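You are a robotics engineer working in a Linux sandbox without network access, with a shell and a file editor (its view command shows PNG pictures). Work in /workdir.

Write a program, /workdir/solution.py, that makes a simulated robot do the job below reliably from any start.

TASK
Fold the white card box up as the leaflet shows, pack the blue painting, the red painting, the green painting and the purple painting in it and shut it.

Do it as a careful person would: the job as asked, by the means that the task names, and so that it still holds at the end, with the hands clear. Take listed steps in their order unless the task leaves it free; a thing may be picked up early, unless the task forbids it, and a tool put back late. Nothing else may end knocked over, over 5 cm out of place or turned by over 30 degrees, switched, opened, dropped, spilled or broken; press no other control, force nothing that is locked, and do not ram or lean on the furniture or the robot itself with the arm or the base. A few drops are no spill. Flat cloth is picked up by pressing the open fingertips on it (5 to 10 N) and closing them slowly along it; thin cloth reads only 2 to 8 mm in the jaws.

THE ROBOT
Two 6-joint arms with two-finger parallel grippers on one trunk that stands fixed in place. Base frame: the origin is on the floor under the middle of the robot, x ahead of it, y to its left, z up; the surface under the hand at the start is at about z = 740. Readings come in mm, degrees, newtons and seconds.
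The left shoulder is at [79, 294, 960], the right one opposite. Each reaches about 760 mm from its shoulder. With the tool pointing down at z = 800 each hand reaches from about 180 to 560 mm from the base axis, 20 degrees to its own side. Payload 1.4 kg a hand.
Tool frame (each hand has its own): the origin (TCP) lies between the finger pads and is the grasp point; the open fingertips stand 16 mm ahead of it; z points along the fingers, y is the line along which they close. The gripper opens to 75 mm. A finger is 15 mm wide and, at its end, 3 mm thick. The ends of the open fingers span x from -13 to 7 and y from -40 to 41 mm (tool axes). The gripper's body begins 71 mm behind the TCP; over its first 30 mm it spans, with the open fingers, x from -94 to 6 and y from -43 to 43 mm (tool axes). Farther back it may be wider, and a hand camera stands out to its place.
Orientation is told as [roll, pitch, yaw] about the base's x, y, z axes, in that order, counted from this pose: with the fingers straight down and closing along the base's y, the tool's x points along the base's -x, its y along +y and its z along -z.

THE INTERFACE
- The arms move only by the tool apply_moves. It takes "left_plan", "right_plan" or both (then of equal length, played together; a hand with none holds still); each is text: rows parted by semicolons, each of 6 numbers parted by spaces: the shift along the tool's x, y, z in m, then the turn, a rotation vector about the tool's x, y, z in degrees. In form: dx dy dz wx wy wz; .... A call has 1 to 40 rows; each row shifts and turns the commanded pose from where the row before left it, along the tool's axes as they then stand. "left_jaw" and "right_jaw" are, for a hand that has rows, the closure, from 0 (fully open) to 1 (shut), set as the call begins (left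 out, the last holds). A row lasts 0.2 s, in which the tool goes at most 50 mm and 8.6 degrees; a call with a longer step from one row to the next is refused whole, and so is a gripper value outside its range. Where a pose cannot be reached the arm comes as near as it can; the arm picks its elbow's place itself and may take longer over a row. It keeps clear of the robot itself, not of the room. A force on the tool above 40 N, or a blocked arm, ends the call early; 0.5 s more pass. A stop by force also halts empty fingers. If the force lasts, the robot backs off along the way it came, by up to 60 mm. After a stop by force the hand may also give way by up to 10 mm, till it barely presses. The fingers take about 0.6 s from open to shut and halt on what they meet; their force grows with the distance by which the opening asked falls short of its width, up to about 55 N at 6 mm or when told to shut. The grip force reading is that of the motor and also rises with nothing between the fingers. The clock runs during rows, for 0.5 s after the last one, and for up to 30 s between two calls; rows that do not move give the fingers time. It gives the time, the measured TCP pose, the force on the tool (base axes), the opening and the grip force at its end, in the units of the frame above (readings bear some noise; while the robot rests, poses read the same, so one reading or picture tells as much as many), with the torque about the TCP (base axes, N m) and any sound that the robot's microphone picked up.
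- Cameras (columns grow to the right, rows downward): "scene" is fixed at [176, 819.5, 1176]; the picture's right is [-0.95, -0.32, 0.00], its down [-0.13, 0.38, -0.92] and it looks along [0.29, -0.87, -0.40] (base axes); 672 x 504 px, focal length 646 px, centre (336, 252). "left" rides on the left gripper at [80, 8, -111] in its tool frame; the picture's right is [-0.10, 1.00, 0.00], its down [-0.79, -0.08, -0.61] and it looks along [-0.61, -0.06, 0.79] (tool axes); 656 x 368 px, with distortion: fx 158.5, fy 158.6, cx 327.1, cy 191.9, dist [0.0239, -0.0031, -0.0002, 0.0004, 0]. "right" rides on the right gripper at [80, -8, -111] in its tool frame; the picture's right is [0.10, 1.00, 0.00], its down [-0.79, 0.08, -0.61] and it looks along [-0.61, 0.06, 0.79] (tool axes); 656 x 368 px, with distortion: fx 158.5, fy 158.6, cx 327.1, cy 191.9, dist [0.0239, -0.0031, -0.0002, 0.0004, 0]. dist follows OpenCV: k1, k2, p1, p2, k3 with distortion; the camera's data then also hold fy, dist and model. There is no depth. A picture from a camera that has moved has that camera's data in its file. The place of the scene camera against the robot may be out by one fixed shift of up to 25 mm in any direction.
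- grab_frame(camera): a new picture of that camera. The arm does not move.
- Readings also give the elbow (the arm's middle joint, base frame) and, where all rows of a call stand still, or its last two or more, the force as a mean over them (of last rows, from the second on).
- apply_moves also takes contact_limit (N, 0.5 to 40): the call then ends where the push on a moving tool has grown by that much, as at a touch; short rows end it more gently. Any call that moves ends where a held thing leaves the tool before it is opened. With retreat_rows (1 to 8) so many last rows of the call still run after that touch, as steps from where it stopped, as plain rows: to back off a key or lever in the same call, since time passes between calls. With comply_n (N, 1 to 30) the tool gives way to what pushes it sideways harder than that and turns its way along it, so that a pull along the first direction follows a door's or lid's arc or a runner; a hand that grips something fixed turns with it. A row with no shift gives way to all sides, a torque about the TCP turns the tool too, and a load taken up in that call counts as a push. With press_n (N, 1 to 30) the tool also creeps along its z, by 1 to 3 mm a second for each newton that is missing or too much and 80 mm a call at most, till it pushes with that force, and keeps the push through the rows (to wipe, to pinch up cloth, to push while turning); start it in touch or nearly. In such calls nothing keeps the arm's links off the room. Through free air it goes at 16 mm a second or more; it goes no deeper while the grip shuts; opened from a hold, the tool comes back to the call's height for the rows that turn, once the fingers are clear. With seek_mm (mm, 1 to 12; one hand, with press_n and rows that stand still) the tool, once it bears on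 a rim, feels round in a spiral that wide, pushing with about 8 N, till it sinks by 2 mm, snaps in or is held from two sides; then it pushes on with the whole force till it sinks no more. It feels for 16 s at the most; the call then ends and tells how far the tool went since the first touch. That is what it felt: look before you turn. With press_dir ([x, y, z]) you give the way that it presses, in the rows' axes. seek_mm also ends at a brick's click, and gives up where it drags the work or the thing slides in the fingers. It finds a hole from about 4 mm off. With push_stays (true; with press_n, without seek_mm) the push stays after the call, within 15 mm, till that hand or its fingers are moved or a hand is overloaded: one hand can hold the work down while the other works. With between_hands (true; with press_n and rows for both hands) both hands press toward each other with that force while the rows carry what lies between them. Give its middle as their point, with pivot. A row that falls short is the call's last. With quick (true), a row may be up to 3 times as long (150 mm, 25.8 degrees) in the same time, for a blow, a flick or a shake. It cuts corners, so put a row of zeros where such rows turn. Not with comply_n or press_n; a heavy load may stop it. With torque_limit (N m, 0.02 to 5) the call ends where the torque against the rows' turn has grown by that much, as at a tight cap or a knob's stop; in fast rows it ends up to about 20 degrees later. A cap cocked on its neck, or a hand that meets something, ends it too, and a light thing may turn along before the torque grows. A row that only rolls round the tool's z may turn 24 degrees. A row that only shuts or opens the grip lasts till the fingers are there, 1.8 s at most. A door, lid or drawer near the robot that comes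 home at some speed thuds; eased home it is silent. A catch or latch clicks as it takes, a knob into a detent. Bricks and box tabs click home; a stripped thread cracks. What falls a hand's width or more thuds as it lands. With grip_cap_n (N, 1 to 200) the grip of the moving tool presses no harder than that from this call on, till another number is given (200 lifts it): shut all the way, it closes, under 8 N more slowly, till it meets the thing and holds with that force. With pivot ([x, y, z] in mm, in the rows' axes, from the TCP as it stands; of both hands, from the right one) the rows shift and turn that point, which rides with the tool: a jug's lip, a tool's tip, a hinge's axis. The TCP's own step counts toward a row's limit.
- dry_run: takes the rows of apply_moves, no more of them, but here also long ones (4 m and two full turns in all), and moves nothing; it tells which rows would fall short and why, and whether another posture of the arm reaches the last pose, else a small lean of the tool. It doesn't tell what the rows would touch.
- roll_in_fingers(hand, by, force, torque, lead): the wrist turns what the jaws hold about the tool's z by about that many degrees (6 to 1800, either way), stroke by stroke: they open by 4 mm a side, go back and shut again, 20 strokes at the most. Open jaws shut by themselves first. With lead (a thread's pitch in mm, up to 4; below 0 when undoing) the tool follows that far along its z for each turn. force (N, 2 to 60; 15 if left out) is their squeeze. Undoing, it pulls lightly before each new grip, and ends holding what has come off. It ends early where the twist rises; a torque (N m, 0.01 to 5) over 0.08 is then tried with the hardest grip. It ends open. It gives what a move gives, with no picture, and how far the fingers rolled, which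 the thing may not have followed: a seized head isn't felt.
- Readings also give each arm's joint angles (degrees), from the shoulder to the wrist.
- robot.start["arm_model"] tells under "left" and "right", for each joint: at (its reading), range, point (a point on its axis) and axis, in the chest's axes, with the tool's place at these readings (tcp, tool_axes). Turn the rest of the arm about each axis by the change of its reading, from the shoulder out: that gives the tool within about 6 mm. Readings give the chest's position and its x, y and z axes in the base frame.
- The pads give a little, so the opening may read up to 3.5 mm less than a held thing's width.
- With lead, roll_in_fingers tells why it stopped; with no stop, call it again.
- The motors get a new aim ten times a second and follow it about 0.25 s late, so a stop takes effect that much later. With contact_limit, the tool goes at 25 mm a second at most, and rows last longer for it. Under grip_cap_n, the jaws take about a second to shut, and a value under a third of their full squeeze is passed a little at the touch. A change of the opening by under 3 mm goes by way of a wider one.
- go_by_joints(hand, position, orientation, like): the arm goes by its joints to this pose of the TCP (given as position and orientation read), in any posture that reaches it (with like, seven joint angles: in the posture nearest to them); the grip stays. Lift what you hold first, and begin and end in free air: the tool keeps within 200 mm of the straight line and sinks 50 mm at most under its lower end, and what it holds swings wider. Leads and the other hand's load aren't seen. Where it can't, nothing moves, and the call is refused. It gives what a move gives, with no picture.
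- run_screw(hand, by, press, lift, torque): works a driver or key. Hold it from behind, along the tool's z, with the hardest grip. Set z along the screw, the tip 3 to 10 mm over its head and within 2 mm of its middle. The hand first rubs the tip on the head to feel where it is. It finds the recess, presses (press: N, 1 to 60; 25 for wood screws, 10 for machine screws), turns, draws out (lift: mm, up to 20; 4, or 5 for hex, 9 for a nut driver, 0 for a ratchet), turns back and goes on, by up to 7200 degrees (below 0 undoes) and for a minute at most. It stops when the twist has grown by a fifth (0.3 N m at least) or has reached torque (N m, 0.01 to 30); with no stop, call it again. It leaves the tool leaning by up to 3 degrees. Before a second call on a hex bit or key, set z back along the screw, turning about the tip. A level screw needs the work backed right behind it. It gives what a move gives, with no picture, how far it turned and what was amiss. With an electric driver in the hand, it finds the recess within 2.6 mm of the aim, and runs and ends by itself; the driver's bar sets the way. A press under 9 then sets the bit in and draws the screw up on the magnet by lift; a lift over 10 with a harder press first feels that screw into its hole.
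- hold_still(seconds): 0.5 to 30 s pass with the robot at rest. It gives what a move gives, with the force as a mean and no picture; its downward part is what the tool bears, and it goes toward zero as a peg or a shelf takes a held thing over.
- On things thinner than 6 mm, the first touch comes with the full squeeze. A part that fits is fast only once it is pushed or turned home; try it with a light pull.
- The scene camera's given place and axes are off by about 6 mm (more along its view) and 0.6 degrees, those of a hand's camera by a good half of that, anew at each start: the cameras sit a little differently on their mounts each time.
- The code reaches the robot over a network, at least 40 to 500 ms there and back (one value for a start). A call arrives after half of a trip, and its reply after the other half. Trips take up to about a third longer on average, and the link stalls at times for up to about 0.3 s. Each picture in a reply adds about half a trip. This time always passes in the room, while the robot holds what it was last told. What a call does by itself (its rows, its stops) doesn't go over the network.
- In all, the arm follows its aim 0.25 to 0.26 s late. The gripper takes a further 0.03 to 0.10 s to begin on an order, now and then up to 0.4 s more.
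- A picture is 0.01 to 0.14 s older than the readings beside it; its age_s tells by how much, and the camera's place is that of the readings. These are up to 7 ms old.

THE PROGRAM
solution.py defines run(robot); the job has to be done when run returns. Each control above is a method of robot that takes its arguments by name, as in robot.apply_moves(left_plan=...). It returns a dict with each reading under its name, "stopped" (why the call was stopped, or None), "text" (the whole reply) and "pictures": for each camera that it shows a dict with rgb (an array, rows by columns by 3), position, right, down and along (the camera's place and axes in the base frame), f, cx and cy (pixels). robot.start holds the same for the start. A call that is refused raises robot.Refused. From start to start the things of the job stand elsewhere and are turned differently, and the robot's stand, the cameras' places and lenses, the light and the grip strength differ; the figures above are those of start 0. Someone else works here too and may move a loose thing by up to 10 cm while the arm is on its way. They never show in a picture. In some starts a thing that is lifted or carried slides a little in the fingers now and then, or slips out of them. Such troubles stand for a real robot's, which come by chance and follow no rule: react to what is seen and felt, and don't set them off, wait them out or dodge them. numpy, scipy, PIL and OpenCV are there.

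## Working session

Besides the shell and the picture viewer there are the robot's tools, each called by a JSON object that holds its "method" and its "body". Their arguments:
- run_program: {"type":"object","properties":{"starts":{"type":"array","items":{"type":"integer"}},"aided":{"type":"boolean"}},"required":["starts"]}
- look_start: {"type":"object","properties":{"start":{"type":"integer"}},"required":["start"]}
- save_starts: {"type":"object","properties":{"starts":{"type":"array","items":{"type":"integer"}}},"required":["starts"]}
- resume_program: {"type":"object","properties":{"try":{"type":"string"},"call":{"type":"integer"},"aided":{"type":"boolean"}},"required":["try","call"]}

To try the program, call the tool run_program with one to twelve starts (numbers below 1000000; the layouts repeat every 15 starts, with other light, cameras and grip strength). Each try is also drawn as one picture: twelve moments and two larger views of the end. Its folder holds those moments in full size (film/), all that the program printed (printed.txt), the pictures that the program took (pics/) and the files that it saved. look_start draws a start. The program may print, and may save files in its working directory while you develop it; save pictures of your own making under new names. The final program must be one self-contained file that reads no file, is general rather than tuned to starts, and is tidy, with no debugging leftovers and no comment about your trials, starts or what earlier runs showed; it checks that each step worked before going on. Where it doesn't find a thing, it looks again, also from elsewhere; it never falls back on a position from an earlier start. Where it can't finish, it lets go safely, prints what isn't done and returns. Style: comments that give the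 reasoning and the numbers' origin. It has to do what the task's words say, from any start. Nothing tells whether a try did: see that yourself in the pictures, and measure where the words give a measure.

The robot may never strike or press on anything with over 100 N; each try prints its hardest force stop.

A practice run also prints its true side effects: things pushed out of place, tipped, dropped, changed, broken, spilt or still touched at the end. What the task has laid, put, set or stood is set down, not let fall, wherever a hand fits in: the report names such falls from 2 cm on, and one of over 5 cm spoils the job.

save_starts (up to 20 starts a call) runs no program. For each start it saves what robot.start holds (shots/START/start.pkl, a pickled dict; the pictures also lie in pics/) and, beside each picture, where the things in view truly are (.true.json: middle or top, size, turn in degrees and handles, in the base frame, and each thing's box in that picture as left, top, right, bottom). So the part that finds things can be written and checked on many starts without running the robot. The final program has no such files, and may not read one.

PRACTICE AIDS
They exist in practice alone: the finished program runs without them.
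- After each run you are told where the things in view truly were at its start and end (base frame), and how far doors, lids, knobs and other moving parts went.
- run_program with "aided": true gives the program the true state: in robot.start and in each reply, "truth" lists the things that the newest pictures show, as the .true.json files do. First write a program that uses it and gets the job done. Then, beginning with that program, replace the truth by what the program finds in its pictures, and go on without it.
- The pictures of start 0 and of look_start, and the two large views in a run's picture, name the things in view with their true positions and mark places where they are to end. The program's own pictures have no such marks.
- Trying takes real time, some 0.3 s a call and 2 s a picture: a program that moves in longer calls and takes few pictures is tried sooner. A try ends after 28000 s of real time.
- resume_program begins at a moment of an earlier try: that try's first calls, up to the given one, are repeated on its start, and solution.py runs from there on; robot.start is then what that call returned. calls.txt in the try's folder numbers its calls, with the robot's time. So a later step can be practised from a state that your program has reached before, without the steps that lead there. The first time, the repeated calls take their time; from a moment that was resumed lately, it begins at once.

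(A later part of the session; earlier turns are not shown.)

```bash
cd /workdir; ls; ls dev; wc -l dev/p_*.py
```

```text
__pycache__
dev
pics
runs
shots
solution.py
start0
e1.py
e10.py
e11.py
e12.py
e13.py
e14.py
e15.py
e16.py
e17.py
e18.py
e19.py
e2.py
e20.py
e21.py
e22.py
e23.py
e24.py
e25.py
e26.py
e27.py
e3.py
e4.py
e5.py
e6.py
e7.py
e8.py
e9.py
fit2.py
fit_outline.py
fitcol.py
kin.py
lg.sh
lib.py
mk.sh
mock.py
opt.py
ortho.py
p_arm.py
p_cal.py
p_core.py
p_dev.py
p_devmove.py
p_fold.py
p_lid.py
p_see.py
sheet.py
spheres.npy
  278 dev/p_arm.py
   93 dev/p_cal.py
  122 dev/p_core.py
   98 dev/p_dev.py
   49 dev/p_devmove.py
  368 dev/p_fold.py
   17 dev/p_lid.py
  272 dev/p_see.py
 1297 total
```

```bash
cd /workdir/dev; cat p_core.py p_arm.py
```

```text
import numpy as np
import cv2
from scipy.optimize import least_squares
from scipy.spatial.distance import cdist
from scipy.spatial.transform import Rotation as Ro

HANDS = ('left', 'right')
TABLE = 740.0
X, Y, Z = np.eye(3)


def rot(axis, deg):
    axis = np.asarray(axis, float)
    return cv2.Rodrigues(axis / np.linalg.norm(axis) * np.radians(deg))[0]


def rotvec(R):
    return np.degrees(Ro.from_matrix(R).as_rotvec())


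def tf(R=None, p=None):
    T = np.eye(4)
    if R is not None:
        T[:3, :3] = R
    if p is not None:
        T[:3, 3] = p
    return T


def inv(T):
    return tf(T[:3, :3].T, -T[:3, :3].T @ T[:3, 3])


def ap(T, P):
    return np.asarray(P, float) @ T[:3, :3].T + T[:3, 3]


def about(axis, deg, point):
    R = rot(axis, deg)
    point = np.asarray(point, float)
    return tf(R, point - R @ point)


def shifted(T, d):
    return tf(T[:3, :3], T[:3, 3] + np.asarray(d, float))


def blend(A, B, t):
    w = Ro.from_matrix(A[:3, :3].T @ B[:3, :3]).as_rotvec()
    return tf(A[:3, :3] @ cv2.Rodrigues(w * t)[0], A[:3, 3] * (1 - t) + B[:3, 3] * t)


def wrap(a):
    return (a + 180.0) % 360.0 - 180.0


DOWN = np.diag([-1.0, 1.0, -1.0])
SIGN = {'left': -1.0, 'right': 1.0}
HOME = np.array([[0.0, 0, 1], [0, 1, 0], [-1, 0, 0]])
LIMITS = np.array([[-148, 173], [-88, 118], [2, 175], [-88, 88], [2, 178], [-118, 118.0]])
UPPER, FORE, WRIST = 264.0, np.array([245.0, 60.0]), 74.0
TIP = 15.5
WRIST_TO_TIP = np.array([44.0, 0.0, 166.3 + TIP])


def arm_base(hand):
    return np.array([60.0, -300.0 * SIGN[hand], 960.0])


def link_frames(hand, q):
    """The frames of upper arm, forearm, the two wrist links and the fingertips, for six joint angles."""
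    s = SIGN[hand]
    R1 = rot(Z, s * q[0])
    R2 = R1 @ rot(Y, q[1])
    R3 = R2 @ rot(Y, q[2] - 90)
    R4 = R3 @ rot(Y, q[3])
    R5 = R4 @ rot(Z, -s * (q[4] - 90))
    R = R5 @ rot(X, s * q[5]) @ HOME
    shoulder = arm_base(hand) + R1 @ [20, 0, 0]
    elbow = shoulder + R2 @ [0, 0, UPPER]
    fourth = elbow + R3 @ [FORE[0], 0, FORE[1]]
    wrist = fourth + R4 @ [WRIST, 0, 0]
    return np.array([tf(R2, shoulder), tf(R3, elbow), tf(R4, fourth), tf(R5, wrist), tf(R, wrist + R @ WRIST_TO_TIP)])


def forward(hand, q):
    """The fingertips' pose, and each joint's point and axis."""
    s, F = SIGN[hand], link_frames(hand, q)
    across = F[0, :3, 1]
    return F[4], np.array([arm_base(hand), *F[[0, 1, 2, 3, 3], :3, 3]]), np.array([s * Z, across, across, across, -s * F[2, :3, 2], s * F[3, :3, 0]])


def inverse(hand, T):
    """Joint angles (elbow up) for a tool pose, and the least room (degrees) left to a joint's end."""
    s = SIGN[hand]
    w = T[:3, 3] - T[:3, :3] @ WRIST_TO_TIP - arm_base(hand)
    yaw = np.degrees(np.arctan2(w[1], w[0]))
    M = rot(Z, -yaw) @ T[:3, :3] @ HOME.T
    side = np.degrees(np.arcsin(np.clip(M[1, 0], -1, 1)))
    pitch = np.degrees(np.arctan2(-M[2, 0], M[0, 0]))
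    if pitch < -90:
        pitch += 360
    roll = np.degrees(np.arctan2(-M[1, 2], M[1, 1]))
    r = np.hypot(w[0], w[1]) - 20 - WRIST * np.cos(np.radians(pitch))
    h = w[2] + WRIST * np.sin(np.radians(pitch))
    d, fore = np.hypot(r, h), np.hypot(*FORE)
    bend = np.degrees(np.arccos(np.clip((d * d - UPPER ** 2 - fore ** 2) / (2 * UPPER * fore), -1, 1)))
    lean = np.degrees(np.arctan2(r, h) - np.arctan2(fore * np.sin(np.radians(bend)), UPPER + fore * np.cos(np.radians(bend))))
    elbow = bend + np.degrees(np.arctan2(FORE[1], FORE[0]))
    q = np.array([s * yaw, lean, elbow, pitch - lean - elbow + 90, 90 - s * side, s * roll])
    room = min((q - LIMITS[:, 0]).min(), (LIMITS[:, 1] - q).min(), bend - 15 - max(0, d - UPPER - fore))
    return q, room


def read_pose(reply, hand):
    R = Ro.from_euler('xyz', reply[hand + '_orientation'], degrees=True).as_matrix() @ DOWN
    return tf(R, reply[hand + '_position'] + TIP * R[:, 2])


def tool(p, yaw=0.0, pitch=0.0, roll=0.0):
    """pitch > 0: fingers point forward (away from the camera's side); roll > 0: fingers point to the left."""
    return tf(rot(Z, yaw) @ rot(Y, -pitch) @ rot(X, roll) @ DOWN, p)


# ---------------------------------------------------------------- the arms

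STIFFNESS = np.array([80, 80, 80, 10, 10, 10]) * np.pi / 180
DEAD_BAND = np.array([0.28, 0.68, 0.55, 0.38, 0.4, 0.38])
BACKLASH = np.array([0.125, 0.03, 0.02, 0.03, 0.04, 0.03])
SAG = np.array([0, 0.04, 0.1, 0.4, 0.5, 0.5])
PLAY = np.array([0, 0, 0, 0.06, 0.06, 0.06])


class Trouble(Exception):
    """A step of the job did not work."""


class Stopped(Trouble):
    """The controller ended a move early."""


def jacobian(hand, q):
    T, points, axes = forward(hand, q)
    return np.vstack([np.cross(axes, T[:3, 3] - points).T * np.pi / 180, axes.T])


def weight_torque(hand, q):
    T, P, A = forward(hand, q)
    masses = np.array([0, 1.5, 1.0, 0.45, 0.4, 0.8])
    centres = np.array([P[0], (P[1] + P[2]) / 2, (P[2] + P[3]) / 2, (P[3] + P[4]) / 2, P[4], ap(T, [-35, 0, -105])])
    lever = np.cumsum((masses[:, None] * centres)[::-1], 0)[::-1] - np.cumsum(masses[::-1])[::-1, None] * P
    return -9.81e-3 * (A[:, 0] * lever[:, 1] - A[:, 1] * lever[:, 0])


class Arm:
    """What is known of one arm: its calibration, what it was told and where it has got to."""

    def __init__(self, hand, start):
        self.hand = hand
        self.errors = np.zeros(12)
        self.local = np.eye(4)
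        self.told = read_pose(start, hand)
        self.mount = inv(self.told) @ View(start['pictures'][hand]).given
        self.band, self.bias, self.trim = DEAD_BAND.copy(), np.zeros(6), np.zeros(6)
        self.way, self.slack, self.push = np.zeros(6), np.zeros(6), np.zeros(6)
        self.q = inverse(hand, self.told)[0]
        self.read(start)
        self.aim, self.sure = self.q.copy(), True

    def read(self, reply):
        q = inverse(self.hand, read_pose(reply, self.hand))[0]
        self.slack = np.clip(self.slack + (q - self.q) / 0.25, -1, 1)
        self.q = q
        self.force = np.array(reply[self.hand + '_wrist_force'], float)
        self.torque = np.array(reply[self.hand + '_torque'], float)
        self.width = reply[self.hand + '_gripper_width']

    def halt(self, moved):
        """After a stop the controller may aim at the measured pose; the force reading tells whether it does."""
        lag = inverse(self.hand, self.told)[0] - self.q
        felt = self.effort(self.q, -np.r_[self.force, 1000 * self.torque]) / STIFFNESS
        if moved or np.linalg.norm((lag - felt) * STIFFNESS) > np.linalg.norm(felt * STIFFNESS) + 1:
            self.told, self.aim = forward(self.hand, self.q + felt * (np.linalg.norm(self.force) > 6))[0], self.q.copy()
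            self.push, self.trim = np.zeros(6), np.zeros(6)
        self.sure = False

    def effort(self, q, push):
        """The joint torques that make the fingertips exert a force (N) and a moment (N mm)."""
        J = jacobian(self.hand, q)
        return J[:3].T @ push[:3] * (0.18 / np.pi) + J[3:].T @ push[3:] / 1000

    def give(self, q, slack, effort):
        torque = weight_torque(self.hand, q) - effort
        return SAG * torque + PLAY * np.tanh(torque / 0.1) - BACKLASH * slack

    def stand(self, errors):
        base = tf(None, arm_base(self.hand))
        return nudge(base, errors[6:]) @ inv(base)

    def model(self, links, errors):
        return self.stand(errors) @ forward(self.hand, links + errors[:6])[0]

    @property
    def links(self):
        lag = inverse(self.hand, self.told)[0] - self.q - self.bias
        return self.q + self.give(self.q, self.slack, STIFFNESS * (lag - np.clip(lag, -self.band, self.band)))

    @property
    def pose(self):
        return self.local @ self.model(self.links, self.errors)

    @property
    def goal(self):
        return self.local @ self.model(self.aim + self.give(self.aim, self.way, self.effort(self.aim, self.push)), self.errors)

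    def joints(self, G, push=np.zeros(6)):
        """The joint readings at which the fingertips truly are at G, and the room left to the joints' ends."""
        q, room = inverse(self.hand, inv(self.local @ self.stand(self.errors)) @ G)
        q = q - self.errors[:6]
        q = q - self.give(q, self.way, self.effort(q, push))
        return q, min(room, (q - LIMITS[:, 0]).min(), (LIMITS[:, 1] - q).min())

    def room(self, G):
        """Degrees to spare at G; 3 mm from the trunk count as one."""
        q, room = self.joints(G)
        return min(room, trunk_room(self.hand, q) / 3 - 3)

    def hardest(self, G):
        """The downward push at G that takes a command 130 mm beyond the hand; much farther, the controller calls the arm blocked."""
        q = self.joints(G)[0]
        return 130 / np.linalg.norm(jacobian(self.hand, q)[:3] @ (self.effort(q, np.r_[Z, 0, 0, 0]) / STIFFNESS))

    def order(self, q, push):
        """The pose to command so that the joints come to rest at q while the fingertips exert `push`."""
        free = q + self.effort(q, push) / STIFFNESS
        self.way = np.clip(self.way + (free - self.aim - self.effort(self.aim, self.push) / STIFFNESS) / 0.12, -1, 1)
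        self.aim, self.push = q, push
        q = np.clip(free + self.band * self.way + self.bias + self.trim, LIMITS[:, 0] + 1.5, LIMITS[:, 1] - 1.5)
        q[2] = max(q[2], 24.0)
        return forward(self.hand, q)[0]

    def learn(self):
        """After a long free move, what is left of the error tunes the friction and weight terms."""
        error = np.clip(self.aim - self.q + self.trim, -0.6, 0.6)
        self.band = np.clip(self.band + 0.12 * error * self.way, 0.6 * DEAD_BAND, 1.6 * DEAD_BAND)
        self.bias = np.clip(self.bias + 0.2 * error, -0.8, 0.8)


def row(A, B):
    D = inv(A @ tf(None, -TIP * Z)) @ B @ tf(None, -TIP * Z)
    return D[:3, 3], rotvec(D[:3, :3])


# Balls (link, x, y, z, radius) that cover an arm with the margin that its controller keeps, as dry_run tells it.
BALLS = np.array([(0, 0, 0, 264, 50), (0, 0, 0, 204, 52), (1, 16, 0, 60, 80), (1, 120, 0, 60, 28), (1, 175, 0, 60, 30), (1, 229, 0, 62, 45),
                  (1, 252, 0, 62, 45), (2, 22, 0, 0, 42), (2, 84, 0, 46, 25), (2, 55, 0, 71, 30), (3, -10, 0, 5, 29), (3, 5, 0, 72, 30),
                  (4, -45, 0, -164, 30), (4, -45, 0, -110, 40), (4, 82, 0, -128, 26), (4, 43, 0, -140, 12), (4, -45, 0, -60, 25)]
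                 + [(4, x, side * y, z, r) for side in (1, -1) for x, y, z, r in ((3, 55, -76, 10), (-45, 52, -80, 13), (-85, 53, -76, 12), (-15, 36, -20, 15))], float)


def balls(hand, q):
    F = link_frames(hand, q)[BALLS[:, 0].astype(int)]
    return np.einsum('kij,kj->ki', F[:, :3, :3], BALLS[:, 1:4]) + F[:, :3, 3]


def apart(joints):
    """The least room between the two arms at these joint angles."""
    return (cdist(*(balls(hand, joints[hand]) for hand in HANDS)) - BALLS[:, 4] - BALLS[:, 4:]).min()


def trunk_room(hand, q):
    """The room between an arm and the robot's pedestal, which is guarded out to x = 160, |y| = 250, z = 870."""
    P = balls(hand, q)
    beyond = np.c_[P[:, 0], np.abs(P[:, 1]), P[:, 2]] - [160, 250, 870]
    return (np.linalg.norm(np.maximum(beyond, 0), axis=1) + np.minimum(beyond.max(1), 0) - BALLS[:, 4]).min()


class Rig:
    """Both arms, moved in true poses of the point between their fingertips."""

    def __init__(self, robot):
        self.robot = robot
        self.arms = {hand: Arm(hand, robot.start) for hand in HANDS}
        self.heard = ''

    def __getitem__(self, hand):
        return self.arms[hand]

    def play(self, plans, jaws=None, **options):
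        """Runs lists of (joint angles, push), one for each row."""
        count = max(len(plan) for plan in plans.values())
        orders = {h: [self[h].told] + [self[h].order(*plan[min(i, len(plan) - 1)]) for i in range(count)] for h, plan in plans.items()}
        steps = []
        for i in range(count):
            n = int(np.ceil(max(max(np.linalg.norm(d) / 48, np.linalg.norm(w) / 8.3, 1e-6) for d, w in (row(*o[i:i + 2]) for o in orders.values()))))
            steps += [{h: blend(o[i], o[i + 1], (k + 1) / n) for h, o in orders.items()} for k in range(n)]
        for first in range(0, len(steps), 40):
            call = dict(options)
            for hand in plans:
                poses = [self[hand].told] + [step[hand] for step in steps[first:first + 40]]
                call[hand + '_plan'] = ';'.join('%.6f %.6f %.6f %.4f %.4f %.4f' % (*d / 1000, *w) for d, w in map(row, poses, poses[1:]))
                self[hand].told = poses[-1]
                if jaws and hand in jaws:
                    call[hand + '_jaw'] = float(np.clip(1 - jaws[hand] / 75.0, 0, 1))
            reply = self.robot.apply_moves(**call)
            self.heard += reply['text']
            for arm in self.arms.values():
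                arm.read(reply)
            note(self, plans, reply)
            if reply['stopped'] or 'out of reach' in reply['text']:
                for hand, arm in self.arms.items():
                    arm.halt(hand in plans)
                raise Stopped(reply['stopped'] or 'a place is out of reach')

    def move(self, paths, jaws=None, mm=10.0, deg=5.0, rest=0, **options):
        """Straight lines through each hand's waypoints: poses, or pairs of a pose and the push there."""
        paths = {h: [(w[0], np.r_[w[1], 0, 0, 0][:6]) if isinstance(w, tuple) else (w, np.zeros(6)) for w in (p if isinstance(p, list) else [p])] for h, p in paths.items()}
        plans = {h: [] for h in paths}
        here = {h: (self[h].goal, self[h].push) for h in paths}
        for i in range(max(len(p) for p in paths.values())):
            there = {h: p[min(i, len(p) - 1)] for h, p in paths.items()}
            n = int(np.ceil(max(max(np.linalg.norm(there[h][0][:3, 3] - here[h][0][:3, 3]) / mm, 1e-6,
                                    np.linalg.norm(rotvec(here[h][0][:3, :3].T @ there[h][0][:3, :3])) / deg,
                                    np.linalg.norm(there[h][1][:3] - here[h][1][:3]) / 2.5) for h in paths)))
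            for h in paths:
                for t in np.arange(1, n + 1) / n:
                    push = here[h][1] * (1 - t) + there[h][1] * t
                    q, room = self[h].joints(blend(here[h][0], there[h][0], t), push)
                    check(h, q, room)
                    if room < -4:
                        raise Trouble('a place is out of the %s arm\'s reach' % h)
                    plans[h].append((q, push))
            here = there
        self.play({h: plan + plan[-1:] * rest for h, plan in plans.items()}, jaws, **options)

    def travel(self, goals, jaws=None, over=TABLE + 75):
        """Flies the hands together, in turn, or with one of them parked first: whichever keeps them apart."""
        def gap(stages):
            at, least = {h: self[h].goal for h in HANDS}, np.inf
            for stage in stages:
                ends = [{h: self[h].joints(shifted(T, Z * max(0.0, over - T[2, 3])))[0] for h, T in poses.items()} for poses in (at, {**at, **stage})]
                least = min([least] + [apart({h: ends[0][h] * (1 - t) + ends[1][h] * t for h in HANDS}) + 25 * abs(2 * t - 1) ** 3 for t in np.linspace(0, 1, 13)])
                at.update(stage)
            return least
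        final = {**{h: self[h].goal for h in HANDS}, **goals}
        ways = [[goals]] + [[{h: goals[h]} for h in order if h in goals] for order in (HANDS, HANDS[::-1])]
        ways += [[{a: PARK[a]}, {b: final[b]}, {a: final[a]}] for a, b in (HANDS, HANDS[::-1])]
        for stage in max(ways, key=lambda stages: min(gap(stages), 30) - len(stages)):
            self.fly(stage, {h: w for h, w in (jaws or {}).items() if h in stage}, over)

    def fly(self, goals, jaws=None, over=None):
        """Through free air by the joints; with `over`, by way of that height above both ends."""
        legs = {}
        for hand, G in goals.items():
            arm = self[hand]
            arm.trim = np.zeros(6)
            ends = [arm.goal, G]
            if over:
                ends[1:1] = [shifted(T, Z * max(0.0, over - T[2, 3])) for T in ends]
            legs[hand] = [arm.aim] + [arm.joints(T)[0] for T in ends[1:]]
            check(hand, *arm.joints(G))
            if arm.joints(G)[1] < -4:
                raise Trouble('a place is out of the %s arm\'s reach' % hand)
        plans = {hand: [] for hand in goals}
        for i in range(3 if over else 1):
            n = int(np.ceil(max(np.max(np.abs(leg[i + 1] - leg[i]) / [4, 4, 5, 7, 7, 8]) for leg in legs.values()))) + 1
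            for hand, leg in legs.items():
                ease = [1 - (1 - t) ** 1.4 if i == (2 if over else 0) else t for t in np.arange(1, n + 1) / n]
                plans[hand] += [(leg[i] + (leg[i + 1] - leg[i]) * t, np.zeros(6)) for t in ease]
        self.play(plans, jaws)
        for hand in goals:
            arm = self[hand]
            if not getattr(arm, 'sure', True):
                turn = Ro.from_matrix(arm.told[:3, :3] @ DOWN).as_euler('xyz', degrees=True)
                arm.read(self.robot.go_by_joints(hand=hand, position=ap(arm.told, -TIP * Z).tolist(), orientation=turn.tolist()))
                arm.sure = True
                say('resync', hand, inverse(hand, arm.told)[0] - arm.q)
            arm.learn()

    def settle(self, *hands, within=1.0, tries=4):
        """Works off the error that friction has left, in free air."""
        for _ in range(tries):
            off = [h for h in hands if np.linalg.norm(self[h].pose[:3, 3] - self[h].goal[:3, 3]) > within]
            if not off:
                break
            for hand in off:
                arm = self[hand]
                error = arm.aim - arm.q
                wrong = np.abs(error) * np.linalg.norm(jacobian(hand, arm.q)[:3], axis=0) > 0.45 * within
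                turned = wrong & (error * arm.way < 0)
                arm.trim = np.clip(arm.trim + np.where(turned, -0.25 * arm.band * np.sign(error), 0.8 * error * wrong), -1.5, 1.5)
                arm.way = np.where(wrong, np.sign(error), arm.way)
            self.play({h: [(self[h].aim, self[h].push)] for h in off})

    def look(self, camera):
        view = View(self.robot.grab_frame(camera=camera)['pictures'][camera])
        if camera in HANDS:
            view.pose = self[camera].pose @ self[camera].mount
        shot(self, camera, view)
        return view
```

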